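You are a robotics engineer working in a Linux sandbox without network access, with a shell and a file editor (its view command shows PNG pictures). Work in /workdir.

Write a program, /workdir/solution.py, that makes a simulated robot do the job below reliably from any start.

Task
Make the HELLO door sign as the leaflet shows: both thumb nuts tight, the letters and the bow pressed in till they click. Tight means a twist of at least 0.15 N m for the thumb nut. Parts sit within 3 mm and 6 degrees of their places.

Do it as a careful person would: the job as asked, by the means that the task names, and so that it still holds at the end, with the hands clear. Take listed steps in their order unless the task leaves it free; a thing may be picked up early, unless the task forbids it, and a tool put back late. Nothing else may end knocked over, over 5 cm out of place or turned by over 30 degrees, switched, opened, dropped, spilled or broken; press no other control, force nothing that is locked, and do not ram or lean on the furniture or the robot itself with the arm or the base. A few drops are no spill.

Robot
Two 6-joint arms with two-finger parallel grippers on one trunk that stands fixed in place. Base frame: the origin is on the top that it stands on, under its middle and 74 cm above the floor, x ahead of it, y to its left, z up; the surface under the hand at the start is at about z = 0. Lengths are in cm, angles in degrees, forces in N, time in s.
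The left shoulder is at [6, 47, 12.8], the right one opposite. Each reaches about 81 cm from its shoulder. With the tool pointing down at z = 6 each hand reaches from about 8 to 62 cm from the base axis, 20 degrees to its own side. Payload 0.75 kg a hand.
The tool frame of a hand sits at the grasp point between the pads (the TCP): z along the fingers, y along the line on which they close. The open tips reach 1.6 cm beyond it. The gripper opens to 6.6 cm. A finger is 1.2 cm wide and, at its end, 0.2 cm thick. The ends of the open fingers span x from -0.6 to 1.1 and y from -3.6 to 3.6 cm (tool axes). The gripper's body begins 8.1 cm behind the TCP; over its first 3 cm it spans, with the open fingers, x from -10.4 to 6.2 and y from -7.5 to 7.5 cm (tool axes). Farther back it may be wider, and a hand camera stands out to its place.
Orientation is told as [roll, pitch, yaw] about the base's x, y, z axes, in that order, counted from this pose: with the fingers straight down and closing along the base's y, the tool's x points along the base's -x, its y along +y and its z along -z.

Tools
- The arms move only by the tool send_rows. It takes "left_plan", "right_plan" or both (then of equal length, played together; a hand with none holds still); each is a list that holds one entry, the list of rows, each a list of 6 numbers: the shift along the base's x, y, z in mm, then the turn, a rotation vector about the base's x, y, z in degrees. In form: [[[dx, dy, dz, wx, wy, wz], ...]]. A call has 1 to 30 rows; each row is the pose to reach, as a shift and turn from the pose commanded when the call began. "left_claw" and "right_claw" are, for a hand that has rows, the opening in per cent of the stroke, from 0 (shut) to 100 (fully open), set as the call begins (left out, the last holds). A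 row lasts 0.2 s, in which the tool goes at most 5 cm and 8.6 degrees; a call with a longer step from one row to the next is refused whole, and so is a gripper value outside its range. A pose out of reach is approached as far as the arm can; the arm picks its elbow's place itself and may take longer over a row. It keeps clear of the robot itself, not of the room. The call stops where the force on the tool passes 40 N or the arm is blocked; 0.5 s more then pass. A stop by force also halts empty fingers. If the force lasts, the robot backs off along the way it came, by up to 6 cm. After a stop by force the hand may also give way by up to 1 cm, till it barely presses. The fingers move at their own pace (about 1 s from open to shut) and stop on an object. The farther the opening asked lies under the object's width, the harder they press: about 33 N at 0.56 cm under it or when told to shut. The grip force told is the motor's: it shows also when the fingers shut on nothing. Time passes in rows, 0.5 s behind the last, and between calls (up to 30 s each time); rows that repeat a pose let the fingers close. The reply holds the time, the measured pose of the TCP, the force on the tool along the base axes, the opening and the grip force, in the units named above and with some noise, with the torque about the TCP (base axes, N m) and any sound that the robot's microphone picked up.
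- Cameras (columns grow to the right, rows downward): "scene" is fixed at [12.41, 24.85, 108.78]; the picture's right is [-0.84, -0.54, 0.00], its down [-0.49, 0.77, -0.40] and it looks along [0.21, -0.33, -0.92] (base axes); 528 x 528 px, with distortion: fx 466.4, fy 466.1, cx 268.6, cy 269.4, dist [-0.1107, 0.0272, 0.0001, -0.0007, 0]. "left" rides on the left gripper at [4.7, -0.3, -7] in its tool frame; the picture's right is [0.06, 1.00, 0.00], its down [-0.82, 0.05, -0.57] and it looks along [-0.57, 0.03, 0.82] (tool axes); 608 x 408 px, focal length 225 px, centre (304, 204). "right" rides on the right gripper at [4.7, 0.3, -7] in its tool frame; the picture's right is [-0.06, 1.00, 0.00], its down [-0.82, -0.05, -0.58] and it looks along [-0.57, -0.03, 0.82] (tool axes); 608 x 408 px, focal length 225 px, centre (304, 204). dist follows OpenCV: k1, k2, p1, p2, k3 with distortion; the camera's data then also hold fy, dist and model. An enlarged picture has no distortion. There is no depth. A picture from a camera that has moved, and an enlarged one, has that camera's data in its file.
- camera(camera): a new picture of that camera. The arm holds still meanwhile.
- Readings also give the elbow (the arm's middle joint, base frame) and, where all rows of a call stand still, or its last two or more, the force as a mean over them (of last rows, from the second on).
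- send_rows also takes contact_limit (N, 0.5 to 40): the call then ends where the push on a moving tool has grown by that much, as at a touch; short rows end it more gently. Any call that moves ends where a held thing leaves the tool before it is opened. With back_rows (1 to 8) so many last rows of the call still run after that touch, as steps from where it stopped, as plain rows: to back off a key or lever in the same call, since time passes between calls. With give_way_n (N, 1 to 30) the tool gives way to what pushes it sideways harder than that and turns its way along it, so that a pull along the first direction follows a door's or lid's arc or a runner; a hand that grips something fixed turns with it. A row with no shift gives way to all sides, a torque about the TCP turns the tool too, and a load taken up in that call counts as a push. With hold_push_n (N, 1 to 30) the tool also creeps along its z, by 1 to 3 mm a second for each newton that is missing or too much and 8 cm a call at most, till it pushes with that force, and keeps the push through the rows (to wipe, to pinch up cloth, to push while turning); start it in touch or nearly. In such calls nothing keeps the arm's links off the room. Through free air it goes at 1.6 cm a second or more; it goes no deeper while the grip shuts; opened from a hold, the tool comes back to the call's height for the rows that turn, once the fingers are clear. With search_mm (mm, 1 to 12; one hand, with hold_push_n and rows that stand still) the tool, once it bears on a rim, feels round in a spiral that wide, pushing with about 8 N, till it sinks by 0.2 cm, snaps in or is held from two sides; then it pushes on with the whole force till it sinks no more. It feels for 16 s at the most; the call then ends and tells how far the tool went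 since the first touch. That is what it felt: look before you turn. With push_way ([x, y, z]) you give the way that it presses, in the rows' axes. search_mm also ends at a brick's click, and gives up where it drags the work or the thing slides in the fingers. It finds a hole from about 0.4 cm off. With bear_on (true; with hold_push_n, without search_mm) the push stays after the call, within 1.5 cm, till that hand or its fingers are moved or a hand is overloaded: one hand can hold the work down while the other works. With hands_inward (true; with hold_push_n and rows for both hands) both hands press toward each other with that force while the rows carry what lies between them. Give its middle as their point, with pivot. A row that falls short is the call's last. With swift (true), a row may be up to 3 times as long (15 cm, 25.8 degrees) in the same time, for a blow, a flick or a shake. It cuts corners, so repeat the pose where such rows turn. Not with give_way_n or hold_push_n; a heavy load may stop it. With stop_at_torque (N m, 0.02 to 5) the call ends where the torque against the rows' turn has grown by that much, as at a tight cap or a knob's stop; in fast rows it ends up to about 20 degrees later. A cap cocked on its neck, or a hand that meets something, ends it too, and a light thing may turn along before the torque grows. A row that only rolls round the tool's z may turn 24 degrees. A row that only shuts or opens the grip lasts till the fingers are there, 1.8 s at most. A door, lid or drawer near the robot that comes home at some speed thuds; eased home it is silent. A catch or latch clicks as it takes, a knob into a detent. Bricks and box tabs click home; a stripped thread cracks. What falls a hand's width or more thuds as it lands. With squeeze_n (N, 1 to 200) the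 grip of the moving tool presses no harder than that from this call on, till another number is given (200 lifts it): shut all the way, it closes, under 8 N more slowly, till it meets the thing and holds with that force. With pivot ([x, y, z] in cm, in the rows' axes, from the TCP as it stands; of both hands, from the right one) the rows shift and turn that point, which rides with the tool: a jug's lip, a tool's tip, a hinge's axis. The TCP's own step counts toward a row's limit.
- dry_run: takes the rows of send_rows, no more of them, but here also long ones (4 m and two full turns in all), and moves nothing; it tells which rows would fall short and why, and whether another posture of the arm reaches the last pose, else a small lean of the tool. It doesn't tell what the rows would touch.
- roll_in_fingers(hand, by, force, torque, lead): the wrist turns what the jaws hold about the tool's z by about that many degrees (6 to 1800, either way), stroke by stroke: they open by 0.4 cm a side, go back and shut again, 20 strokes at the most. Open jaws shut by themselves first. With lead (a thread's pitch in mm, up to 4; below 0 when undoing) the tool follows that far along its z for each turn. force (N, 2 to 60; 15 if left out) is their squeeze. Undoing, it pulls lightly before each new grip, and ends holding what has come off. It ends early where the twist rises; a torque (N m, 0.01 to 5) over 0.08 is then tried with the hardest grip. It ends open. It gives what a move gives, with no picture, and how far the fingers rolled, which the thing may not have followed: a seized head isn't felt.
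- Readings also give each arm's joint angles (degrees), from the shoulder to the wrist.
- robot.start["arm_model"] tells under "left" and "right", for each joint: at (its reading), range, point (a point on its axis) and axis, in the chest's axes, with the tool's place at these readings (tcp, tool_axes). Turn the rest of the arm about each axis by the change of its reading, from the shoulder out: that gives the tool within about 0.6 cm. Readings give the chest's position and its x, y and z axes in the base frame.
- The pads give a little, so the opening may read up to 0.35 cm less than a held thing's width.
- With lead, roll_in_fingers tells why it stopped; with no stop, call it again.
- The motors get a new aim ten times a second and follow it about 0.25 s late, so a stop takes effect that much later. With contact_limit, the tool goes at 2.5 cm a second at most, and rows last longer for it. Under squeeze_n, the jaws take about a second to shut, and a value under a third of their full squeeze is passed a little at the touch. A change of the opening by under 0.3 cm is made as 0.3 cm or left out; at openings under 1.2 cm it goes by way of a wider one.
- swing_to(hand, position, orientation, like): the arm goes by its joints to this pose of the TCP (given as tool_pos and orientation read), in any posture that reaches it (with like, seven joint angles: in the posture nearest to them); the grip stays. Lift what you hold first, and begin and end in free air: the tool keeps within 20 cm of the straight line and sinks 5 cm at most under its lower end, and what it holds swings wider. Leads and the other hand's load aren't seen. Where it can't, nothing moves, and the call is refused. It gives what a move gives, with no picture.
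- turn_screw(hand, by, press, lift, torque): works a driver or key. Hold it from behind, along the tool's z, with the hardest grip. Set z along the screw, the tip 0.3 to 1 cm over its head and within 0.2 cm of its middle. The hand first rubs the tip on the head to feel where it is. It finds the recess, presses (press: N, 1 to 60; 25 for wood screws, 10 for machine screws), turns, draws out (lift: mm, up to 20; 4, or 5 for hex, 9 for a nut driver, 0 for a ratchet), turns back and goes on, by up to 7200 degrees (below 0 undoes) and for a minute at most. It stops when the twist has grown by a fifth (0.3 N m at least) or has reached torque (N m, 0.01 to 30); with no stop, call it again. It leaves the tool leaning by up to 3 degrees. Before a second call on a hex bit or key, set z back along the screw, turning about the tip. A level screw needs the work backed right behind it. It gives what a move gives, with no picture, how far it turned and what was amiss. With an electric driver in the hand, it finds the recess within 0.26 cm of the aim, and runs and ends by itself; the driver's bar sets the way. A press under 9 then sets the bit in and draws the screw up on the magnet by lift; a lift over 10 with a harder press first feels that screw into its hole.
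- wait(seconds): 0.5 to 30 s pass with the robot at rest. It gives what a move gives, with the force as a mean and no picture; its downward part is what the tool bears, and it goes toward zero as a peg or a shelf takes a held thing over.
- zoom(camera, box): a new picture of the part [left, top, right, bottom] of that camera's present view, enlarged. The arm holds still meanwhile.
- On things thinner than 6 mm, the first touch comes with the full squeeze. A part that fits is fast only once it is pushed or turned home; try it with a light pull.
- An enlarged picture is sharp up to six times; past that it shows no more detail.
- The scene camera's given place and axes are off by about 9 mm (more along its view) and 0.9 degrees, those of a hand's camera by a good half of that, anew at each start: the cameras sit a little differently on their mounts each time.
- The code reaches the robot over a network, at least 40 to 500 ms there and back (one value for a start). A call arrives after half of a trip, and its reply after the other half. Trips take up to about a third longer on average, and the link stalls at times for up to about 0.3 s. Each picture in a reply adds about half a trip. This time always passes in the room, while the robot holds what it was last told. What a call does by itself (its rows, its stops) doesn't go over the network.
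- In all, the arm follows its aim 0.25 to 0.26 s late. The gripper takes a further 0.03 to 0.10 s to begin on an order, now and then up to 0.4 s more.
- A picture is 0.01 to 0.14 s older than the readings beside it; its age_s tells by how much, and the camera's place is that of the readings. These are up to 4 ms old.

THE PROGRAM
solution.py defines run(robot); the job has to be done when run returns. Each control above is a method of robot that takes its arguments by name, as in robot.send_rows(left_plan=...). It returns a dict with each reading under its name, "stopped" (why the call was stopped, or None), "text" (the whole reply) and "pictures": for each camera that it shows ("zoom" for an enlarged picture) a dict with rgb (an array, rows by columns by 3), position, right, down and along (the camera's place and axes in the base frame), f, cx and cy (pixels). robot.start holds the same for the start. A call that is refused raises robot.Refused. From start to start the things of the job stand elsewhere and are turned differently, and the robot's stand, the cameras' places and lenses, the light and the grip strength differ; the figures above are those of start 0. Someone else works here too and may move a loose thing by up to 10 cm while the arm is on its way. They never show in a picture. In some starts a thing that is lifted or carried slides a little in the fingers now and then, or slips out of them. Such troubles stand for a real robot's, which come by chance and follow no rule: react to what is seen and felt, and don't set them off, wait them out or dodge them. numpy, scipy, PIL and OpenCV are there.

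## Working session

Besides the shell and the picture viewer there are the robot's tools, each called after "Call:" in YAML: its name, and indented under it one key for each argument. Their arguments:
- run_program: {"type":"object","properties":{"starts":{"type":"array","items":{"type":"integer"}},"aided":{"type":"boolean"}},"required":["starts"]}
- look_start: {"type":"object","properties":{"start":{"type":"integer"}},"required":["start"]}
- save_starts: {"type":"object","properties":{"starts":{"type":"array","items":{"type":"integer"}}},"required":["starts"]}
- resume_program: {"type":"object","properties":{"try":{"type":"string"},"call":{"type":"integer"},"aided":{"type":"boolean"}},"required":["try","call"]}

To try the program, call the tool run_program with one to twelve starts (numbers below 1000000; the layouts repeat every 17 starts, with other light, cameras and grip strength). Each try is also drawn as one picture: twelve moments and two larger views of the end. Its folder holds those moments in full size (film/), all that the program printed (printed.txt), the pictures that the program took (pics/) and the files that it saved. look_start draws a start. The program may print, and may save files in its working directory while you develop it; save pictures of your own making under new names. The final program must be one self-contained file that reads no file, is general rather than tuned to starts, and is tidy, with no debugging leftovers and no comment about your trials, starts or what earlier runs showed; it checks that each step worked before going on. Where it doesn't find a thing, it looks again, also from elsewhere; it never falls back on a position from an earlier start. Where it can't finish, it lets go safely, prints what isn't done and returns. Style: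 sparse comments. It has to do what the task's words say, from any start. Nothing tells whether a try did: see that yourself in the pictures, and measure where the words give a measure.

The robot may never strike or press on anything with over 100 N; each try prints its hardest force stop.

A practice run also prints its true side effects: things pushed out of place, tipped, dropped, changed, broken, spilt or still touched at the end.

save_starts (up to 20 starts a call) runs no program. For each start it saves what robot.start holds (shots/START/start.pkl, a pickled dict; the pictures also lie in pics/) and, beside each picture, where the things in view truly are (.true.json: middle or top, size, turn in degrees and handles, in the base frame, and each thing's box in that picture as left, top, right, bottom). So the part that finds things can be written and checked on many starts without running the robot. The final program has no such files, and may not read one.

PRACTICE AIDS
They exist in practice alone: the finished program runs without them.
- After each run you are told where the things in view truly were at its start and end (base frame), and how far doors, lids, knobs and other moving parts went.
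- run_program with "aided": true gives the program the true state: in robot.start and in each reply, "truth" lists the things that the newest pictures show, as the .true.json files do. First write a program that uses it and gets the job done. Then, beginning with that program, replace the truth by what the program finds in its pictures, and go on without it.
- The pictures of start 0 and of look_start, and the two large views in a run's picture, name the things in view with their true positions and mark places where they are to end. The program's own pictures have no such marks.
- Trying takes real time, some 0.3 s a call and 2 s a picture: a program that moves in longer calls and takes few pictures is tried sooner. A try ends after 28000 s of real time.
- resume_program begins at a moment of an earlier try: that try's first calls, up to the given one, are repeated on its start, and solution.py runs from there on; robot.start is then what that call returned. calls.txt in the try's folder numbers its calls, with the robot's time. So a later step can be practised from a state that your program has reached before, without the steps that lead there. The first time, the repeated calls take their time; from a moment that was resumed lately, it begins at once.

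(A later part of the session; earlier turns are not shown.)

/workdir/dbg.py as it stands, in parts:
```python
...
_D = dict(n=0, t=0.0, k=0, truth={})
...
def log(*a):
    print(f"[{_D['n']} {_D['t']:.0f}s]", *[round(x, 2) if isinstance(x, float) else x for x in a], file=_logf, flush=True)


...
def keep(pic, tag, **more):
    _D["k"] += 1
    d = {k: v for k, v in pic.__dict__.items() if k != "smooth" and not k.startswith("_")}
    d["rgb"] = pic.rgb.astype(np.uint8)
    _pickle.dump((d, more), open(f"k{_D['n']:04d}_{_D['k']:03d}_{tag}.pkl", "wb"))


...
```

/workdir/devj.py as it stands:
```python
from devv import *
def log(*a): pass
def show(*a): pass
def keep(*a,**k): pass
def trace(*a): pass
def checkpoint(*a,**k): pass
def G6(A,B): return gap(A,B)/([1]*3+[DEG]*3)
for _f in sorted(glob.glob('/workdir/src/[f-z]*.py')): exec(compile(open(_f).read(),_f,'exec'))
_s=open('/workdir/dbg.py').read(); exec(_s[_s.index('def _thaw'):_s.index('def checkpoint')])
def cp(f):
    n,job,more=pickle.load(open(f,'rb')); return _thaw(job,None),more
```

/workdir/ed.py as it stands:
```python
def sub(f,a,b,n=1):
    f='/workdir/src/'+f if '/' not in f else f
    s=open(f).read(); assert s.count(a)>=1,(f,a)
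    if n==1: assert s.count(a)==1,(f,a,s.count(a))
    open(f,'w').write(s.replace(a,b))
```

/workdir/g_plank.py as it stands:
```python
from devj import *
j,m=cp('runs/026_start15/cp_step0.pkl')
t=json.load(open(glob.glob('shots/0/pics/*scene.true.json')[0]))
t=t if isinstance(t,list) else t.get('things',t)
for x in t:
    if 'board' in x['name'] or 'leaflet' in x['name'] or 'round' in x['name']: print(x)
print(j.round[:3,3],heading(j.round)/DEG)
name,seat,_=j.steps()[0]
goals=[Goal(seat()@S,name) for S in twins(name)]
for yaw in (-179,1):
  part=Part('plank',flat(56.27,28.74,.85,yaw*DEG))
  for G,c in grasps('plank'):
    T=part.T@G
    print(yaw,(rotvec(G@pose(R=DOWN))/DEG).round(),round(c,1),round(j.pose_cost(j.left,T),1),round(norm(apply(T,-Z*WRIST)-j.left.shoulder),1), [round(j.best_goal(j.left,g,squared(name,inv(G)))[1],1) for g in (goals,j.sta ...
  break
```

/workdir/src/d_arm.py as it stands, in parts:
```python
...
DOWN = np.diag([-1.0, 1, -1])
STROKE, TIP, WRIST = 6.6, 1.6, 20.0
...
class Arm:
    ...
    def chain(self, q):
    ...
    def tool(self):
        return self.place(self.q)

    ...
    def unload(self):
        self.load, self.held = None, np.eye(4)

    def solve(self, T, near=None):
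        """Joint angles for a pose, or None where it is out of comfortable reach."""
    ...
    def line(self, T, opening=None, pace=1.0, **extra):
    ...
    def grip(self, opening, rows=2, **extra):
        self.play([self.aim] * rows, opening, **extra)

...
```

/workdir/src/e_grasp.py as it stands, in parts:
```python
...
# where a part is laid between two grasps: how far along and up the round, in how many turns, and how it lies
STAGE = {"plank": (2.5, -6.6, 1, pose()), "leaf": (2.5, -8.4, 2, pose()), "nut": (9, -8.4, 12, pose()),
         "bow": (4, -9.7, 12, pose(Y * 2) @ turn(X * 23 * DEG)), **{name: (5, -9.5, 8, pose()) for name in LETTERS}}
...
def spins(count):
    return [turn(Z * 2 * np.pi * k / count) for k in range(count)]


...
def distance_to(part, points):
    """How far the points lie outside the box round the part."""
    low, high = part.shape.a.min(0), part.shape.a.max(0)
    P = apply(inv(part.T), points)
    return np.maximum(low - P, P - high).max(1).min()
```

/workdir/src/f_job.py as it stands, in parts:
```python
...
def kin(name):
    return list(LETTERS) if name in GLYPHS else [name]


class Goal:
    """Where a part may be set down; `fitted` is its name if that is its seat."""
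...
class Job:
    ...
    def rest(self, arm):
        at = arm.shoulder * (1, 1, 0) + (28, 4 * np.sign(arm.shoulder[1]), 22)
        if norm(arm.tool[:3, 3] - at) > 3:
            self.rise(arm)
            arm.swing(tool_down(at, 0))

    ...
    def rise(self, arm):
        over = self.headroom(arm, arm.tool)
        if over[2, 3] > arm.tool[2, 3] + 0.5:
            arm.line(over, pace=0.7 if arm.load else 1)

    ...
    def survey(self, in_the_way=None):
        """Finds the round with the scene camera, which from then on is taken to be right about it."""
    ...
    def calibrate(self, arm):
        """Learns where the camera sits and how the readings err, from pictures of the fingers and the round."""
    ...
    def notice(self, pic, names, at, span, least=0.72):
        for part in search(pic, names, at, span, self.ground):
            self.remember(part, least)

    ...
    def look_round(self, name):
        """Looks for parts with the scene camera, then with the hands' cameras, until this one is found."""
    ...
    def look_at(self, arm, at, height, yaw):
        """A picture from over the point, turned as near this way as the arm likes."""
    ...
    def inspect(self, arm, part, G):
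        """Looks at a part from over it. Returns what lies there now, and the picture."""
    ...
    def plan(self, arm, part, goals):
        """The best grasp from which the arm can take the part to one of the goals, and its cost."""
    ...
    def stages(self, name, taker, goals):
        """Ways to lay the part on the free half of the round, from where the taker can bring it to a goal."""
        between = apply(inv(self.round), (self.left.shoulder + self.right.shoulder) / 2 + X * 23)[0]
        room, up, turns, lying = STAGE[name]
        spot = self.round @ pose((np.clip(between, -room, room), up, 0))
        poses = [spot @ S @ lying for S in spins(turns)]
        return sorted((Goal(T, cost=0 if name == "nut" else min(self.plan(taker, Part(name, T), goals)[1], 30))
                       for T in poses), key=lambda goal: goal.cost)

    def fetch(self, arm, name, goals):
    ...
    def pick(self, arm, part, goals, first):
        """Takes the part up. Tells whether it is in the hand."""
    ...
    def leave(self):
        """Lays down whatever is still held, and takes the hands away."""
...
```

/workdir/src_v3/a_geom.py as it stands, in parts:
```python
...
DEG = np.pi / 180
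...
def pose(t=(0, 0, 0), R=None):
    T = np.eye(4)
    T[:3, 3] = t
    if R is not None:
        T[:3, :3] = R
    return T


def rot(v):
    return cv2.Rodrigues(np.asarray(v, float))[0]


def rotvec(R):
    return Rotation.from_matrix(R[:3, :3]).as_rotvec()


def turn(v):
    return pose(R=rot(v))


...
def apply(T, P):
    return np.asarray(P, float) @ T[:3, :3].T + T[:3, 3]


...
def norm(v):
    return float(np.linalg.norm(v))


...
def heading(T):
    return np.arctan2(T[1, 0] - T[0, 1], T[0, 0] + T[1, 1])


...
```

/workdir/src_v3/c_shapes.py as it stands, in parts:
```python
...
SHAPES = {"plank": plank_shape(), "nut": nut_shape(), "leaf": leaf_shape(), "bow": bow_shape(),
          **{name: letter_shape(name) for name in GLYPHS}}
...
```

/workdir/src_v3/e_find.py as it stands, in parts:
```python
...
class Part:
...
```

```bash
cd /workdir && python3 - <<'EOF'
from ed import sub
sub('f_job.py','''        spot = self.round @ pose((np.clip(between, -room, room), up, 0))
        poses = [spot @ S @ lying for S in spins(turns)]
        return sorted((Goal(T, cost=0 if name == "nut" else min(self.plan(taker, Part(name, T), goals)[1], 30))
                       for T in poses), key=lambda goal: goal.cost)
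''','''        others, stages = [p for p in self.loose if p.name != name], []
        for along in np.clip(between, -room, room) * np.array([1, 0.4]):
            for S in spins(turns):
                T = self.round @ pose((along, up, 0)) @ S @ lying
                cost = abs(along) / room + sum(12 * max(1 - distance_to(p, apply(T, SHAPES[name].a)), 0) for p in others)
                stages.append(Goal(T, cost=cost + (0 if name == "nut" else min(self.plan(taker, Part(name, T), goals)[1], 30))))
        return sorted(stages, key=lambda goal: goal.cost)
''')
sub('e_grasp.py','"plank": (2.5, -6.6, 1, pose()), "leaf": (2.5, -8.4, 2, pose())','"plank": (6, -6.6, 1, pose()), "leaf": (5, -8.4, 2, pose())')
EOF
python3 g_plank.py | sed -n 4,9p
cat > x13.py <<'EOF'
def run(robot):
    j=Job(robot); j.survey()
    j.calibrate(j.right)
    a=j.right; j.rest(a)
    rng=np.random.default_rng(int(abs(j.round[1,3])*1e4)); out=[]
    for k in range(70):
        r,b=rng.uniform(11,24),rng.uniform(-40,70)*DEG
        T=pose(a.shoulder*(1,1,0)+(r*np.cos(b),r*np.sin(b),rng.choice([2.5,6,12])),rot(np.r_[rng.normal(0,12,2),0]*DEG)@rot(Z*rng.uniform(-np.pi,np.pi))@DOWN)
        q=a.solve(T)
        if q is None: continue
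        A=a.chain(a.aim)[0]; rows=[]
        for s in (.25,.5,.75,1):
            B=a.chain(a.q+(q-a.q)*s)[0]; rows.append(np.r_[(B[:3,3]-A[:3,3])*10,rotvec(B[:3,:3]@A[:3,:3].T)/DEG])
        try: rep=robot._r.dry_run(right_plan=[np.round(rows,2).tolist()])['text']
        except Exception as e: rep='EXC '+str(e)
        out.append((B,q,rep))
    _pickle.dump(out,open('dry.pkl','wb'))
    j.look_round('O')
    for rep in range(2):
      for p in list(j.loose):
        if p.name in ('plank','leaf','bow') or p not in j.loose: continue
        try:
            aims=[Goal(p.T)]
            G,c=j.plan(a,p,aims)
            if c>6: continue
            p,pic=j.inspect(a,p,G)
            if not (p and j.pick(a,p,aims,pic)): continue
            j.rise(a); at=a.carried; name=a.load; a.unload()
            a.line(pose((1.5,2,0))@turn(Z*0)@a.tool,a.opening+0.45); a.grip(STROKE)
            pic=j.look_at(a,at[:3,3]*(1,1,0)+Z,13,heading(a.tool@pose(R=DOWN)))
            t=[x for x in _D['truth'] if 'letter' in x['name'] or 'nut' in x['name']]
            t=min(t,key=lambda x:norm(np.array(x['centre'][:2])-at[:2,3]))
            log('DROP',name,round(at[2,3],1),t['name'][:5],np.round(np.array(t['centre'])-at[:3,3]*(1,1,0),1),t['tilt'])
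            keep(pic,'drop',truth=t,name=name)
            j.notice(pic,kin(name),at[:3,3],10,0.66)
        except Slip:
            log('SLIP'); a.unload()
    j.leave()
EOF
python3 build.py x13.py
```

```text
-179 [0. 0. 0.] 0.0 0.9 54.1 [inf, np.float64(1.4)]
-179 [  0.   0. 180.] 0.0 0.0 54.7 [inf, np.float64(1.3)]
-179 [  0. -12.   0.] 1.8 inf 58.1 [inf, np.float64(0.7)]
-179 [ 0. 12.  0.] 1.8 0.6 50.0 [inf, inf]
-179 [ 19.  -0. 179.] 1.8 0.2 50.7 [inf, inf]
-179 [-19.   0. 179.] 1.8 inf 58.7 [inf, np.float64(0.6)]
```

Call:
run_program:
  starts: [2,4,9,13]
  aided: true

```text
start 2: the program ran to its end; ended at 260 s after 234 calls; force stops 0; side effects: none; picture: runs/027_start2/film.png
truly, at the start (base frame, cm): sign plank middle [50.5, 20.5, 1.5], turned -90.0 degrees; leaf spray middle [39.5, 21.0, 1.7], turned -86.0 degrees; thumb nut middle [36.0, -34.4, 2.0], turned -151.0 degrees; thumb nut middle [32.8, -42.9, 2.0], turned 10.0 degrees; h-shaped letter middle [28.2, -49.3, 1.8], turned -95.0 degrees; e-shaped letter middle [37.3, -27.8, 1.8], turned 97.0 degrees; l-shaped letter middle [50.7, -51.9, 1.8], turned -113.0 degrees; l-shaped letter middle [18.1, -42.1, 0.9], turned -168.0 degrees; o-shaped letter middle [42.0, -41.6, 1.8], turned 52.0 degrees; yellow bow middle [24.7, 22.6, 2.2], turned 178.0 degrees
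truly, at the end (base frame, cm): sign plank middle [50.5, 20.5, 1.5], turned -90.0 degrees; leaf spray middle [39.5, 21.0, 1.7], turned -86.0 degrees; thumb nut middle [36.7, -34.6, 2.0], turned -150.0 degrees; thumb nut middle [32.5, -45.2, 2.2], turned -10.0 degrees; h-shaped letter middle [28.1, -49.5, 1.8], turned -94.0 degrees; e-shaped letter middle [37.3, -27.9, 1.8], turned 96.0 degrees; l-shaped letter middle [50.9, -51.9, 1.8], turned -114.0 degrees; l-shaped letter middle [18.3, -41.6, 1.0], turned 148.0 degrees; o-shaped letter middle [42.1, -41.6, 1.8], turned 53.0 degrees; yellow bow middle [24.7, 22.6, 2.2], turned 178.0 degrees

start 4: the program ran to its end; ended at 323 s after 243 calls; force stops 0; side effects: none; picture: runs/027_start4/film.png
truly, at the start (base frame, cm): sign plank middle [49.3, 21.6, 1.5], turned 93.0 degrees; leaf spray middle [36.0, 12.9, 1.7], turned -51.0 degrees; thumb nut middle [52.4, -35.5, 2.0], turned 153.0 degrees; thumb nut middle [35.2, -35.5, 2.0], turned -178.0 degrees; h-shaped letter middle [35.9, -55.6, 1.8], turned -42.0 degrees; e-shaped letter middle [23.4, -36.3, 1.8], turned 179.0 degrees; l-shaped letter middle [40.6, -38.9, 1.8], turned -154.0 degrees; l-shaped letter middle [53.8, -55.3, 1.8], turned 169.0 degrees; o-shaped letter middle [27.9, -55.4, 1.8], turned 6.0 degrees; yellow bow middle [19.8, 11.9, 2.5], turned 178.0 degrees; door round middle [38.4, -14.0, 2.5], turned -90.0 degrees; sign board middle [38.0, -14.0, 1.4], turned -90.0 degrees
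truly, at the end (base frame, cm): sign plank middle [49.3, 21.6, 1.5], turned 93.0 degrees; leaf spray middle [36.0, 12.9, 1.7], turned -51.0 degrees; thumb nut middle [52.4, -35.5, 2.0], turned 153.0 degrees; thumb nut middle [35.2, -35.5, 2.0], turned -178.0 degrees; h-shaped letter middle [35.9, -55.6, 1.8], turned -42.0 degrees; e-shaped letter middle [23.5, -36.4, 1.8], turned 179.0 degrees; l-shaped letter middle [40.5, -39.1, 1.8], turned -153.0 degrees; l-shaped letter middle [53.4, -55.5, 1.8], turned 171.0 degrees; o-shaped letter middle [28.1, -55.2, 1.8], turned 5.0 degrees; yellow bow middle [19.8, 11.9, 2.5], turned 178.0 degrees; door round middle [38.4, -14.0, 2.5], turned -90.0 degrees; sign board middle [38.0, -14.0, 1.4], turned -90.0 degrees

start 9: the program ran to its end; ended at 258 s after 204 calls; force stops 0; side effects: none; picture: runs/027_start9/film.png
truly, at the start (base frame, cm): sign plank middle [51.2, 26.6, 1.5], turned 75.0 degrees; leaf spray middle [39.5, 21.0, 1.7], turned -86.0 degrees; thumb nut middle [43.4, -34.4, 2.0], turned 19.0 degrees; thumb nut middle [36.2, -30.3, 2.0], turned -33.0 degrees; h-shaped letter middle [40.9, -40.0, 1.8], turned 18.0 degrees; e-shaped letter middle [20.4, -35.1, 1.8], turned -149.0 degrees; l-shaped letter middle [29.9, -31.9, 1.8], turned 31.0 degrees; l-shaped letter middle [41.9, -27.9, 1.8], turned -98.0 degrees; o-shaped letter middle [37.6, -47.8, 1.8], turned 165.0 degrees; yellow bow middle [23.2, 21.8, 2.2], turned 78.0 degrees; door round middle [38.4, -9.0, 2.5], turned -90.0 degrees; sign board middle [38.0, -9.0, 1.4], turned -90.0 degrees
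truly, at the end (base frame, cm): sign plank middle [51.2, 26.6, 1.5], turned 75.0 degrees; leaf spray middle [39.5, 21.0, 1.7], turned -86.0 degrees; thumb nut middle [43.5, -34.4, 2.0], turned 18.0 degrees; thumb nut middle [30.2, -28.5, 2.0], turned -34.0 degrees; h-shaped letter middle [40.8, -40.1, 1.8], turned 18.0 degrees; e-shaped letter middle [20.4, -35.1, 1.8], turned -149.0 degrees; l-shaped letter middle [29.7, -31.5, 1.8], turned 36.0 degrees; l-shaped letter middle [43.6, -26.2, 1.8], turned -95.0 degrees; o-shaped letter middle [37.7, -47.7, 1.8], turned 165.0 degrees; yellow bow middle [23.2, 21.8, 2.2], turned 78.0 degrees

start 13: the program ran to its end; ended at 344 s after 278 calls; force stops 0; side effects: none; picture: runs/027_start13/film.png
truly, at the start (base frame, cm): sign plank middle [47.8, 29.4, 1.5], turned -90.0 degrees; leaf spray middle [35.3, 19.4, 1.7], turned 121.0 degrees; thumb nut middle [22.9, -38.7, 2.0], turned -165.0 degrees; thumb nut middle [31.4, -50.4, 2.0], turned -10.0 degrees; h-shaped letter middle [54.2, -50.4, 1.8], turned 66.0 degrees; e-shaped letter middle [33.3, -31.5, 1.8], turned 29.0 degrees; l-shaped letter middle [25.0, -47.9, 1.8], turned 154.0 degrees; l-shaped letter middle [44.8, -50.4, 1.8], turned -83.0 degrees; o-shaped letter middle [41.7, -42.0, 1.8], turned -164.0 degrees; yellow bow middle [20.9, 19.6, 1.6], turned 106.0 degrees; door round middle [38.4, -9.0, 2.5], turned -90.0 degrees; sign board middle [38.0, -9.0, 1.4], turned -90.0 degrees
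truly, at the end (base frame, cm): sign plank middle [47.8, 29.4, 1.5], turned -90.0 degrees; leaf spray middle [35.3, 19.4, 1.7], turned 121.0 degrees; thumb nut middle [24.1, -36.6, 2.0], turned -165.0 degrees; thumb nut middle [31.6, -50.0, 2.0], turned -10.0 degrees; h-shaped letter middle [54.3, -51.4, 1.8], turned 65.0 degrees; e-shaped letter middle [33.5, -31.5, 1.8], turned 29.0 degrees; l-shaped letter middle [25.2, -48.2, 1.8], turned 158.0 degrees; l-shaped letter middle [44.9, -50.4, 1.8], turned -81.0 degrees; o-shaped letter middle [41.4, -41.5, 1.8], turned -170.0 degrees; yellow bow middle [20.9, 19.6, 1.6], turned 106.0 degrees
```

```bash
cd /workdir && cat runs/027_start*/log.txt | grep -E "DROP|SLIP|reach" | awk '{$1="";$2="";$3="";print}' | cut -c1-60 | tr '\n' ';'; cat > g_dry.py <<'EOF'
from devj import *
D=sum((pickle.load(open(f,'rb')) for f in glob.glob('runs/027_start*/dry.pkl')),[])
print('\n',len(D)); 
import collections
print(collections.Counter(re.sub(r'[\d.]+','#',r)[:150] for _,_,r in D).most_common(6))
EOF
python3 g_dry.py
```

```text
   nut 7.4 thumb [-1.7 2. 2. ] 0;   nut 7.2 thumb [-1.6 2.2 2. ] 0;   E 7.2 e-sha [-1.8 1.9 1.8] 0;   L 7.1 l-sha [-1.8 1.8 1.8] 0;   L 7.4 l-sha [-1.7 1.8 1.8] 0;   O 7.2 o-sha [-1.8 2.1 1.8] 0;   H 7.2 h-sha [-2. 1.5 1.8] 0;   nut 7.4 thumb [-0.3 3.8 2. ] 0;   nut 7.3 thumb [-1.7 2. 2. ] 0;   L 7.4 l-sha [-1.9 1.6 1.8] 0;   L 7.1 l-sha [-1.8 1.7 1.8] 0;   E 7.2 e-sha [-1.8 1.9 1.8] 0;   O 7.3 o-sha [-1.8 1.9 1.8] 0;   H 7.2 h-sha [-1.9 1.4 1.8] 0;   nut 7.2 thumb [-0. 1.4 2. ] 0;   nut 7.3 thumb [0.1 1.4 2. ] 0;   L 7.1 l-sha [0.1 1.6 1.8] 0;   E 7.1 e-sha [-0.3 1.5 1.8] 0;   L 7.4 l-sha [-0.2 1.7 1. ] 20;   nut 7.2 thumb [-0.1 1.4 2. ] 0;   nut 7.3 thumb [-0.3 -1. 2.2] 90;   O 7.1 o-sha [0. 1.6 1.8]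 0;   E 7.1 e-sha [-0.3 1.5 1.8] 0;   H 7.5 h-sha [0.1 1. 1.8] 0;   right hand out of reach, approached as far as the arm can;   right None ['right hand out of reach, approached as far a;   nut 7.3 thumb [ 0. -0.2 2. ] 0;   L 7.2 l-sha [-0.3 -0.2 1.8] 0;   H 7.3 h-sha [ 0.1 -0.3 1.8] 0;   L 7.1 l-sha [ 0. -0. 1.8] 0;   E 7.4 e-sha [-0.2 -0.4 1.8] 0;   nut 7.1 thumb [-0.1 0.2 2. ] 0;   nut 7.3 thumb [-0.1 -0.2 2. ] 0;   L 7.2 l-sha [-0.2 -0.1 1.8] 0;   O 7.3 o-sha [ 0.3 -0.1 1.8] 0;   L 7.1 l-sha [ 0. -0.1 1.8] 0;   E 7.3 e-sha [-0.2 -0.3 1.8] 0;   O 7.4 o-sha [0. 0.1 1.8] 0;   L 7.3 l-sha [ 0.3 -0.4 1.8] 0;   L 7.3 l-sha [0. 0.3 1.8] 0;   H 7.2 h-sha [ 0.1 -0. 1.8] 0;   nut 7.3 thumb [0.4 0. 2. ] 0;   O 7.3 o-sha [0.2 0. 1.8] 0;   L 7.3 l-sha [1.8 1.7 1.8] 0;   L 7.4 l-sha [0. 0.2 1.8] 0;
 265
[('every row is in reach', 189), ("right hand would fall short: row # (row #: the arm would meet the robot's body; short by # cm and # degrees; no clear posture reaches the last pose fr", 61), ('right hand would fall short: row # (row #: joint # at its end (# is at the shoulder); short by # cm and # degrees; another posture of the arm reaches ', 10), ("right hand would fall short: row # (row #: the arm would meet the robot's body; short by # cm and # degrees; another posture of the arm reaches the la", 2), ("right hand would fall short: row #, # (row #: the arm would meet the robot's body; short by # cm and # degrees; no clear posture reaches the last pose", 2), ('right hand would fall short: row #, # (row #: joint # at its end (# is at the shoulder); short by # cm and # degrees; another posture of the arm reach', 1)]
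```

```bash
cd /workdir && wc -l src/*.py && cat src/a_geom.py && cat src/d_arm.py
```

```text
   79 src/a_geom.py
  283 src/b_vision.py
  157 src/c_shapes.py
  366 src/d_arm.py
  162 src/e_find.py
   78 src/e_grasp.py
  625 src/f_job.py
 1750 total
"""Builds the HELLO door sign: plank, thumb nuts, letters, leaf spray, bow.

Lengths are in cm, angles in radians unless named otherwise. Poses are 4 x 4 matrices.
"""
import copy
import re

import cv2
import numpy as np
from scipy.spatial.transform import Rotation

DEG = np.pi / 180
X, Y, Z = np.eye(3)


# ---------------------------------------------------------------- poses

def pose(t=(0, 0, 0), R=None):
    T = np.eye(4)
    T[:3, 3] = t
    if R is not None:
        T[:3, :3] = R
    return T


def rot(v):
    return cv2.Rodrigues(np.asarray(v, float))[0]


def rotvec(R):
    return Rotation.from_matrix(R[:3, :3]).as_rotvec()


def turn(v):
    return pose(R=rot(v))


def inv(T):
    return pose(-T[:3, :3].T @ T[:3, 3], T[:3, :3].T)


def apply(T, P):
    return np.asarray(P, float) @ T[:3, :3].T + T[:3, 3]


def step(v):
    return pose(v[:3], rot(v[3:]))


def gap(A, B):
    """B as seen from A: shift and rotation vector."""
    D = inv(A) @ B
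    return np.r_[D[:3, 3], rotvec(D)]


def norm(v):
    return float(np.linalg.norm(v))


def unit(v):
    return np.asarray(v, float) / norm(v)


def align(a, b):
    """The least rotation that takes direction a to b."""
    axis = np.cross(a, b)
    return rot(axis / max(norm(axis), 1e-9) * np.arctan2(norm(axis), np.dot(a, b)))


def heading(T):
    return np.arctan2(T[1, 0] - T[0, 1], T[0, 0] + T[1, 1])


def flat(x, y, z, yaw):
    return pose((x, y, z), rot(Z * yaw))


def lean(T):
    return np.arccos(np.clip(abs(T[2, 2]), 0, 1))


# ---------------------------------------------------------------- the arms

JOINTS = [0, 1, 3, 4, 5, 6]
STIFFNESS = np.array([90.0, 90, 140, 35, 55, 10])  # N m per rad
STRAY = np.array([0.04, 0.12, 0.12, 0.04, 0.1, 0.05]) * DEG
SHOULDER = np.eye(6)[1]
DOWN = np.diag([-1.0, 1, -1])
STROKE, TIP, WRIST = 6.6, 1.6, 20.0


def tool_down(at, yaw):
    return pose(at, rot(Z * yaw) @ DOWN)


def raised(T, by):
    return pose(Z * by) @ T


class Trouble(Exception):
    """The job can't go on."""


class Slip(Exception):
    """The part isn't where it should be, and has to be found again."""


class Arm:
    """One arm with its camera. Poses given and taken are true ones; joint angles are as read."""

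    def __init__(self, robot, side):
        self.robot, self.side = robot, side
        model, chest = robot.start["arm_model"][side], np.array(robot.start["chest position"])
        # the last joint is counted clockwise, as a nut is tightened
        self.senses = np.r_[np.ones(5), np.sign(np.dot(model["axis"][-1], model["tool_axes"][2]))]
        self.zero = np.array(model["at"])[JOINTS] * DEG * self.senses
        self.limits = np.sort(np.array(model["range"])[JOINTS] * DEG * self.senses[:, None])
        self.points = np.array(model["point"])[JOINTS] + chest
        self.axes = np.array([unit(model["axis"][j]) for j in JOINTS]) * self.senses[:, None]
        self.home = pose(np.array(model["tcp"]) + chest, Rotation.from_matrix(np.array(model["tool_axes"]).T).as_matrix())
        self.shoulder = self.points[1]
        self.offsets, self.shift = np.zeros(6), np.zeros(3)
        self.sightings = []
        self.note(robot.start)
        # the joints' friction bands, the weights (N) of hand and elbow that make them sag, and what sag is left
        self.habits = np.r_[np.array([0.11, 1.1, 0.4, 0.07, 0.17, 0.14]) * DEG, 3, 2.6, np.zeros(6)]
        self.doubt = np.diag(np.r_[[0.15] * 3, [0.35 * DEG] * 3, 0.2 * self.habits[:6], 1, 2, STRAY] ** 2)
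        self.aim = self.q - self.sag(self.q)
        self.camera = Picture(robot.start["pictures"][side])
        self.nominal_mount = inv(self.chain(self.q)[0]) @ self.camera.given
        self.mount = self.nominal_mount
        self.load, self.held, self.snapped = None, np.eye(4), False

    def chain(self, q):
        R, t, axes, points = np.eye(3), np.zeros(3), np.empty((6, 3)), np.empty((6, 3))
        for j in range(6):
            axes[j], points[j] = R @ self.axes[j], R @ self.points[j] + t
            R = R @ rot(self.axes[j] * (q[j] - self.zero[j]))
            t = points[j] - R @ self.points[j]
        T = pose(t, R) @ self.home
        return T, np.r_[np.cross(axes, T[:3, 3] - points).T, axes.T]

    def invert(self, T, q):
        for _ in range(25):
            now, J = self.chain(q)
            miss = np.r_[T[:3, 3] - now[:3, 3], cv2.Rodrigues(T[:3, :3] @ now[:3, :3].T)[0].ravel()]
            if np.abs(miss).max() < 1e-4:
                return q
            change = np.linalg.solve(J.T @ J + 1e-5 * np.eye(6), J.T @ miss)
            q = q + change / max(1, np.abs(change).max() / 0.5)
        return None

    def place(self, q):
        return pose(self.shift) @ self.chain(q + self.offsets)[0]

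    @property
    def tool(self):
        return self.place(self.q)

    @property
    def carried(self):
        return self.tool @ self.held

    def unload(self):
        self.load, self.held = None, np.eye(4)

    def solve(self, T, near=None):
        """Joint angles for a pose, or None where it is out of comfortable reach."""
        T = pose(-self.shift) @ T
        out = apply(T, -Z * WRIST) - self.shoulder
        if norm(out) > 59.0:
            return None
        seed = near
        if near is None:
            seed = np.array([np.arctan2(out[1], out[0]), 0.2, 1.3, 0, 1.5, 0])
            seed[5] = rotvec(inv(self.chain(seed)[0]) @ T)[2]
        q = self.invert(T, seed)
        if q is None:
            return None
        q = q - self.offsets
        if near is None:
            q[5] = (q[5] + np.pi) % (2 * np.pi) - np.pi
        margin = (4 if near is None else 1) * DEG
        return q if np.all((q > self.limits[:, 0] + margin) & (q < self.limits[:, 1] - margin)) else None

    def note(self, reply):
        get = lambda name: reply[f"{self.side}_{name}"]
        read_pose = pose(get("tool_pos"), Rotation.from_euler("xyz", get("orientation"), degrees=True).as_matrix() @ DOWN)
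        angles = np.array(get("joint angles"))[JOINTS] * DEG * self.senses
        q = self.invert(read_pose, angles)
        self.q = angles if q is None else q
        self.opening = get("opening")
        self.force = np.array(reply.get(f"{self.side}_mean force", get("ft_force")))
        self.torque = np.array(get("wrist_torque"))

    def give(self, q):
        """How far the joints give to a newton of weight at the hand and at the elbow."""
        T, J = self.chain(q)
        lever = J[2] + np.cross(J[3:].T, -T[:3, 2] * 14)[:, 2]
        return -np.c_[lever, np.eye(6)[1] * (lever[1] - lever[2])] / (100 * STIFFNESS[:, None])

    def sag(self, q):
        return self.give(q) @ self.habits[6:8] + self.habits[8:]

    def call(self, name, **args):
        reply = getattr(self.robot, name)(**args)
        if name == "send_rows":
            self.note(reply)
        for sound in re.findall(r"\b(snap|click|pop)\b", " ".join(re.findall(r"heard:.*", reply["text"]))):
            self.snapped = sound != "pop"
        return reply

    def play(self, aims, opening=None, **extra):
        """Sends joint aims as rows. Tells whether all of them ran."""
        poses = [self.chain(self.aim)[0]]
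        for aim in aims:
            A, B = poses[-1], self.chain(aim)[0]
            move, spin = B[:3, 3] - A[:3, 3], rotvec(B[:3, :3] @ A[:3, :3].T)
            n = int(max(norm(move) / 4.8, norm(spin) / ((25 if extra.get("swift") else 8.3) * DEG))) + 1
            poses += [pose(A[:3, 3] + move * k / n, rot(spin * k / n) @ A[:3, :3]) for k in range(1, n + 1)]
        if opening is not None:
            extra[self.side + "_claw"] = float(np.clip(opening / STROKE * 100, 0, 100))
        while len(poses) > 1:
            A = poses[0]
            rows = [np.r_[(B[:3, 3] - A[:3, 3]) * 10, rotvec(B[:3, :3] @ A[:3, :3].T) / DEG] for B in poses[1:31]]
            far = [k for k, row in enumerate(rows) if norm(row[3:]) > 165]
            rows = rows[:far[0]] if far else rows
            reply = self.call("send_rows", **{self.side + "_plan": [np.round(rows, 3).tolist()]}, **extra)
            poses = poses[len(rows):]
            if reply["stopped"] or any("out of reach" in key for key in reply):
                log("stopped", self.side, reply["stopped"], [key for key in reply if "out of reach" in key])  #dbg
                self.lose_aim("now the measured" in reply["text"])
                if self.load and "left the tool" in reply["text"]:
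                    raise Slip
                return False
        self.aim = np.array(aims[-1])
        if self.load and not fills(self.load, self.opening):
            raise Slip
        return True

    def follow(self, path, opening=None, free=True, **extra):
        """Goes along joint angles. Each aim leads its joint by the friction's lag, and lets go of it at the end."""
        begin, aims, way = self.q, [], np.zeros(6)
        kept = np.exp(-norm(path[-1] - begin) / 0.3)
        self.habits[8:] *= kept
        self.doubt[14:] *= kept
        self.doubt[:, 14:] *= kept
        self.doubt[14:, 14:] += np.diag(STRAY ** 2 * (1.03 - kept ** 2))
        for before, q in zip([begin] + path, path):
            way = np.where(np.abs(q - before) > 0.02 * DEG, np.sign(q - before), way)
            aims.append(q - self.sag(q) + way * self.habits[:6])
        done = self.play(aims + aims[-1:] * 2 + [path[-1] - self.sag(path[-1])], opening, **extra)
        if done and free:
            trace("follow", self.side, begin, path[-1], self.q, way, self.habits.copy(), gap(self.place(path[-1]), self.tool))  #dbg
            self.learn(way, self.q - path[-1])
        return done

    def learn(self, way, beyond):
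        """Shares the joints' misses out among the aim, as we reckon it, the friction and the sag."""
        T, J = self.chain(self.aim)
        M = np.linalg.inv(J)
        M[:, 3:] = M[:, 3:] @ T[:3, :3]
        moved = way != 0
        H = np.c_[M, -np.diag(way), self.give(self.q), np.eye(6)][moved]
        noise = M @ np.diag(np.r_[[0.06] * 3, [0.1 * DEG] * 3] ** 2) @ M.T + np.eye(6) * (0.1 * DEG) ** 2
        gain = self.doubt @ H.T @ np.linalg.inv(H @ self.doubt @ H.T + noise[moved][:, moved])
        change = gain @ beyond[moved]
        self.doubt -= gain @ H @ self.doubt
        self.aim = self.aim + M @ change[:6]
        self.habits += change[6:]
        self.habits[:6] = np.maximum(self.habits[:6], 0)
        trace("learn", self.side, change[:6])  #dbg

    def lose_aim(self, reset):
        """A stop leaves the aim near the arm, or resets it to the arm's very place."""
        self.aim = self.q - (0 if reset else self.sag(self.q))
        self.doubt[:6, :6] += np.diag(np.r_[[0.3] * 3, [0.3 * DEG] * 3] ** 2)

    def extent(self, T):
        """How far ahead and how low the load, or else the fingertips, reach with the hand at this pose."""
        points = apply(T @ self.held, SHAPES[self.load].a) if self.load else apply(T, [Z * TIP])
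        return np.array([points[:, 0].max(), points[:, 2].min()])

    def swing(self, T, opening=None, pace=1.0):
        """Moves through free air, turning the way that the joints allow; the load neither dips nor swings out ahead."""
        goal, A = self.solve(T), self.tool
        if goal is None:
            return False
        samples = [self.place(self.q + (goal - self.q) * s) for s in np.linspace(0, 1, 9)]
        moves = np.array([gap(A, B) for A, B in zip(samples, samples[1:])])
        n = int(8 * max(np.linalg.norm(moves[:, :3], axis=1).max() / 4, np.linalg.norm(moves[:, 3:], axis=1).max() / 0.13) / pace) + 2
        path, ends = [], np.array([self.extent(A), self.extent(T)])
        for s in np.minimum(np.arange(1, n + 1) / (n - 0.7), 1):
            q = self.q + (goal - self.q) * s
            U = pose(A[:3, 3] * (1 - s) + T[:3, 3] * s, self.place(q)[:3, :3])
            straight = self.solve(pose(X * min(ends[:, 0].max() - self.extent(U)[0], 0)) @ U, q)
            q = q if straight is None else straight
            for _ in range(3):
                dip = ends[:, 1] @ (1 - s, s) - self.extent(self.place(q))[1]
                q = q + SHOULDER * max(dip, 0) / self.chain(q)[1][2, 1]
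            path.append(q)
        return self.follow(path, opening)

    def line(self, T, opening=None, pace=1.0, **extra):
        A, q, path = self.tool, self.q, []
        move = gap(A, T)
        n = int(max(norm(move[:3]) / 2.5, norm(move[3:]) / 0.11) / pace) + 1
        for k in range(1, n + 1):
            q = self.solve(A @ step(move * k / n), q)
            if q is None:
                return False
            path.append(q)
        return self.follow(path, opening, **extra)

    def settle(self, T, within=0.08, tries=4):
        for _ in range(tries):
            miss = gap(self.tool, T)
            if max(norm(miss[:2]), abs(miss[2]) / 2, 6 * norm(miss[3:])) < within:
                return True
            self.line(T)
        return norm(gap(self.tool, T)[:3]) < 3 * within

    def sunk(self, q, z):
        """The joints once the shoulder alone has brought the load, or the empty hand, to this height."""
        for _ in range(2):
            q = q + SHOULDER * (z - (self.place(q) @ self.held)[2, 3]) / self.chain(q)[1][2, 1]
        return q

    def line_up(self, goal, within, half, tries=12):
        """Hovers so that the shoulder alone, which strays least, would lower the held part onto the goal.

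        Tells whether it got there.
        """
        held = self.held
        for left in range(tries, -1, -1):
            q = self.sunk(self.q, goal[2, 3])
            miss = gap(self.place(q) @ held, goal)
            height = self.carried[2, 3] - goal[2, 3]
            level = 0.2 < height < 0.85 and norm(miss[3:5]) < 0.7 * DEG
            off = np.abs(miss[:2]).max() + half * abs(miss[5])
            if not left or level and off < within * (1.8 - 0.8 * left / tries):
                return off < 6 * within
            if level:
                effect = np.array([gap(self.place(q) @ held, self.place(q + 1e-3 * e) @ held) / 1e-3 for e in np.eye(6)]).T
                effect = effect[[0, 1, 5]][:, [0, 4, 5]] * [[1], [1], [half + 0.5]]
                change = np.linalg.solve(effect, miss[[0, 1, 5]] * (1, 1, half + 0.5))
                worth = np.abs(change) * np.linalg.norm(effect, axis=0) > 0.4 * within
                self.follow([self.q + np.eye(6)[:, [0, 4, 5]] @ (change * worth)])
            else:
                q = self.solve(goal @ inv(held), self.q)
                if q is None:
                    return False
                q = self.sunk(q, goal[2, 3] + 0.55)
                self.follow([(self.q + q) / 2, q])

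    def lower(self, z):
        q = self.sunk(self.q, z)
        return self.follow([self.q + (q - self.q) * s for s in (0.4, 0.7, 1)], free=False)

    def strain(self, force):
        """How far the aims have to lie beyond the joints for the hand to push with this force."""
        return self.chain(self.q)[1][:3].T @ force / 100 / (2 * STIFFNESS)

    def press(self, force):
        """Pushes straight down with about so many newtons, each joint bearing its share, and lets up again."""
        rest, strain = self.q - self.sag(self.q), self.strain(-Z * force)
        done = self.play([rest + strain * s for s in (0.3, 0.5, 0.7, 0.85, 1, 1, 1)])
        log("pressed", force, self.force, self.tool[:3, 3])  #dbg
        if done:
            self.play([self.q - self.sag(self.q) + strain * s for s in (0.6, 0.3, 0)])

    def feel(self):
        """Lets the robot feel round for the hole under what the hand holds."""
        reply = self.call("send_rows", **{self.side + "_plan": [[[0.0] * 6] * 3]}, hold_push_n=8, search_mm=3, push_way=[0, 0, -1])
        self.lose_aim(False)
        if "now the measured" not in reply["text"]:
            self.aim = self.aim + self.strain(-self.force)
            self.doubt[:6, :6] *= 4
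            self.play([self.q - self.sag(self.q)] * 2)
        log("felt", self.force)  #dbg

    def roll(self, to, pace, opening=None, **extra):
        """Turns the last joint alone, by so much a row."""
        n = int(abs(to - self.aim[5]) / pace) + 1
        aims = [np.r_[self.aim[:5], angle] for angle in np.linspace(self.aim[5], to, n + 1)[1:]]
        return self.play(aims, opening, swift=bool(pace > 8.3 * DEG), **extra)

    def twist(self):
        """The torque (N m) with which the hand turns what it holds clockwise."""
        return float(-self.torque @ self.tool[:3, 2])

    def grip(self, opening, rows=2, **extra):
        self.play([self.aim] * rows, opening, **extra)

    def picture(self, points=None):
        """A picture, enlarged round these points, whose pose is the camera's true one; the fingers are masked."""
        if points is None:
            pic = Picture(self.call("camera", camera=self.side)["pictures"][self.side])
        else:
            self.camera.pose = self.tool @ self.mount
            pic = Picture(self.call("zoom", camera=self.side, box=self.camera.box_round(points))["pictures"]["zoom"])
        q = self.invert(pic.given @ inv(self.nominal_mount), self.q)
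        self.q = pic.q = self.q if q is None else q
        pic.opening = self.opening
        return self.locate_camera(pic)

    def locate_camera(self, pic):
        pic.tool = self.place(pic.q)
        pic.pose = pic.tool @ self.mount
        mask = finger_shape(pic.opening, True).draw(np.zeros_like(pic.hidden), pic, pic.tool)
        grow = 2 * int(pic.f / 80) + 3
        pic.hidden = cv2.dilate(mask, np.ones((grow, grow), np.uint8))
        return pic

    def calibrate_mount(self, pics):
        """Finds where the camera sits on the hand from the fingers' outline."""
        sights = []
        for original in pics:
            pic = copy.copy(original)
            pic.rgb = np.maximum(pic.rgb, 0.36 * np.percentile(pic.rgb, 80))
            pic.smooth, pic.pose = cv2.GaussianBlur(pic.rgb, (0, 0), 0.7), self.nominal_mount
            pic.hidden = np.ones_like(pic.hidden)
            half = int(pic.opening * 16 + 90)
            pic.hidden[:330, pic.size[0] // 2 - half:pic.size[0] // 2 + half] = 0
            sights.append(Sight(pic, finger_shape(pic.opening)))
        sd = [0.6, 0.6, 0.9, 0.008, 0.008, 0.008]
        best = max((fit(sights, slide(sights[:1], pose(self.nominal_mount[:3, 2] * depth), 1.5)[0], sd,
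                        (10, 6, 3, 3), np.eye(4)) for depth in (-2.2, -1.1, 0, 1.1, 2.2)), key=lambda f: f.share)
        if best.share > 0.6:
            self.mount = inv(best.T) @ self.nominal_mount
        return best.share

    def calibrate_joints(self, pic, seen, known):
        """Refines the joints' zero errors from a thing seen at one pose and known to be at another."""
        self.sightings.append((pic.q, known @ inv(seen) @ pic.tool))
        noise = np.r_[[0.07] * 3, [0.25 * DEG] * 3]
        spread = np.r_[np.array([1.2, 0.5, 0.5, 3, 3, 3]) * DEG, 2, 2, 0.3]
        for _ in range(3):
            rows, misses = [np.diag(1 / spread)], [-np.r_[self.offsets, self.shift] / spread]
            for q, T in self.sightings:
                now, J = self.chain(q + self.offsets)
                rows.append(np.c_[J, np.eye(6, 3)] / noise[:, None])
                misses.append(np.r_[T[:3, 3] - now[:3, 3] - self.shift, rotvec(T[:3, :3] @ now[:3, :3].T)] / noise)
            change = np.linalg.lstsq(np.concatenate(rows), np.concatenate(misses), rcond=None)[0]
            self.offsets, self.shift = self.offsets + change[:6], self.shift + change[6:]
```

```bash
cd /workdir && cat src/e_grasp.py && cat g_dry.py && cat build.py && cat ed.py && cat devj.py
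```

```text
# ---------------------------------------------------------------- choosing a grasp

PAD = np.array([0.36, 0, TIP - 0.5])
# width between the fingers, places along the part, height of the fingertips over its origin
HOLDS = {"plank": (5.8, [0], 0.3), "leaf": (2.55, [0], 0.65), "bow": (1.9, [0], 2.8), "nut": (2.6, [0], 0.45),
         "H": (4.4, [-1.27, 1.27], 0.7), "E": (4.4, [0, -1.2, 1.2], 0.7), "L": (4.4, [-1.27], 0.7), "O": (4.4, [0], 0.7)}
# how high over its seat the part enters, how true it has to be there, its half length,
# and how far aside (from the camera, down the sign) and how high it is held to see the seat
ENTRY = {"plank": (STUD_TOP, 0.07, 13, (0, 0), 3.1), "nut": (STUD_TOP - PLANK_TOP, 0.04, 0, (3, 0), 2.4),
         "leaf": (PEG_TOP, 0.04, 0.7, (1, 4.2), 3.2), "bow": (PEG_TOP - BOW_SEAT, 0.03, 0.3, (1.5, 4), 3.6),
         **{name: (POCKET_DEPTH, 0.035, 2, (0, 0), 3.4) for name in LETTERS}}
# how high over its seat a part may stand once it is let go there
PROUD = {"plank": 0.25, "nut": 1.1, "leaf": 0.25, "bow": 1.3, **{name: 0.4 for name in LETTERS}}
FRAME = {name: np.r_[level_ring(box(w, h), 0), level_ring(box(w, h), top)] for name, w, h, top in
         [("nut", 3.2, 3.2, NUT_TOP), ("leaf", 7, 5, HUB_TOP), ("bow", 9.4, 6, BOW_TOP)] + [(n, 5, 6.6, LETTER_TOP) for n in LETTERS]}
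# where the fingertips press: along the part, how far apart, how high
PRESS = {"H": (0, 0.5, LETTER_TOP), "E": (0, 3.3, LETTER_TOP), "L": (-0.7, 3.2, LETTER_TOP), "O": (0, 3.2, LETTER_TOP),
         "bow": (0, 0.5, BOW_TOP)}
# where a part is laid between two grasps: how far along and up the round, in how many turns, and how it lies
STAGE = {"plank": (6, -6.6, 1, pose()), "leaf": (5, -8.4, 2, pose()), "nut": (9, -8.4, 12, pose()),
         "bow": (4, -9.7, 12, pose(Y * 2) @ turn(X * 23 * DEG)), **{name: (5, -9.5, 8, pose()) for name in LETTERS}}
BODY = np.array([(x, y, z) for x in (-10.4, -2, 6.2) for y in (-7.5, 0, 7.5) for z in (-8.1, -14)])


def open_for(name):
    return min(HOLDS[name][0] + 1.1, STROKE)


def fills(name, opening):
    """Whether the shut fingers stand as far apart as they do on this part."""
    return -(0.9 if name == "bow" else 0.5) < opening - HOLDS[name][0] < 0.3


def squash(name, opening):
    """The bow is soft, and narrows as a whole between the fingers."""
    return np.diag([1, min((opening + 0.05) / HOLDS[name][0], 1) if name == "bow" else 1, 1, 1])


def spins(count):
    return [turn(Z * 2 * np.pi * k / count) for k in range(count)]


def twins(name):
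    """The turns that leave the part looking the same."""
    return spins({"nut": 12, "H": 2, "O": 2, "leaf": 2}.get(name, 1))


def grasps(name):
    """Poses of the tool in the part's frame, each with what it costs, the cheapest first."""
    _, places, height = HOLDS[name]
    pad = PAD * (0.15 if name == "nut" else 1, 1, 1)
    rolls = {"plank": [0], "bow": [0, -12, 12, -24, 24]}.get(name, [0, -12, 12])
    found = [(pose((x, 0, height + 0.5)) @ spin @ pose(R=DOWN) @ turn(Y * tilt * DEG) @ turn(X * roll * DEG) @ pose(-pad),
              (tilt / 9) ** 2 + abs(roll) / 4 + 0.2 * abs(x))
             for x in places for spin in spins(12 if name == "nut" else 2) for tilt in (0, -12, 12, -24, 24, -36, 36) for roll in rolls]
    return sorted(found, key=lambda grasp: grasp[1])


def squared(name, held):
    """How the part sits once the fingers have shut on it."""
    across = unit(held[1, :3] * (name == "nut", 1, 0))
    held = pose(PAD, align(held[:3, :3] @ across, Y)) @ pose(-PAD) @ held
    return pose(-Y * held[1, 3]) @ held


def finger_points(opening):
    return np.array([(x, side * (opening / 2 + out), z) for side in (-1, 1)
                     for x, out, z in ((-0.15, 0, TIP), (0.9, 0, TIP), (-0.15, 0.2, TIP), (0.9, 0.2, TIP),
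                                       (-0.6, 0.8, 0.3), (1.1, 0.8, 0.3), (-1, 1.3, -0.7), (1.3, 1.3, -0.7))])


def distance_to(part, points):
    """How far the points lie outside the box round the part."""
    low, high = part.shape.a.min(0), part.shape.a.max(0)
    P = apply(inv(part.T), points)
    return np.maximum(low - P, P - high).max(1).min()
from devj import *
D=sum((pickle.load(open(f,'rb')) for f in glob.glob('runs/027_start*/dry.pkl')),[])
print('\n',len(D)); 
import collections
print(collections.Counter(re.sub(r'[\d.]+','#',r)[:150] for _,_,r in D).most_common(6))
"""python3 build.py [test file | final]"""
import sys,glob
mode=sys.argv[1] if len(sys.argv)>1 else 'dev'
src=''.join(open(f).read() for f in sorted(glob.glob('/workdir/src/*.py')))
if mode=='final': src=''.join(l for l in src.splitlines(True) if not l.rstrip().endswith('#dbg'))
else:
    src+=open('/workdir/dbg.py').read()
    if mode!='dev': src+='\n\n'+open(mode).read()
    if len(sys.argv)>2:
        import base64; src+='\n_CP=%r\n'%base64.b64encode(open(sys.argv[2],'rb').read())
    src+='\n\n_run = run\n\n\ndef run(robot):\n    _run(Logged(robot))\n'
compile(src,'solution.py','exec'); open('/workdir/solution.py','w').write(src)
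def sub(f,a,b,n=1):
    f='/workdir/src/'+f if '/' not in f else f
    s=open(f).read(); assert s.count(a)>=1,(f,a)
    if n==1: assert s.count(a)==1,(f,a,s.count(a))
    open(f,'w').write(s.replace(a,b))
from devv import *
def log(*a): pass
def show(*a): pass
def keep(*a,**k): pass
def trace(*a): pass
def checkpoint(*a,**k): pass
def G6(A,B): return gap(A,B)/([1]*3+[DEG]*3)
for _f in sorted(glob.glob('/workdir/src/[f-z]*.py')): exec(compile(open(_f).read(),_f,'exec'))
_s=open('/workdir/dbg.py').read(); exec(_s[_s.index('def _thaw'):_s.index('def checkpoint')])
def cp(f):
    n,job,more=pickle.load(open(f,'rb')); return _thaw(job,None),more
```

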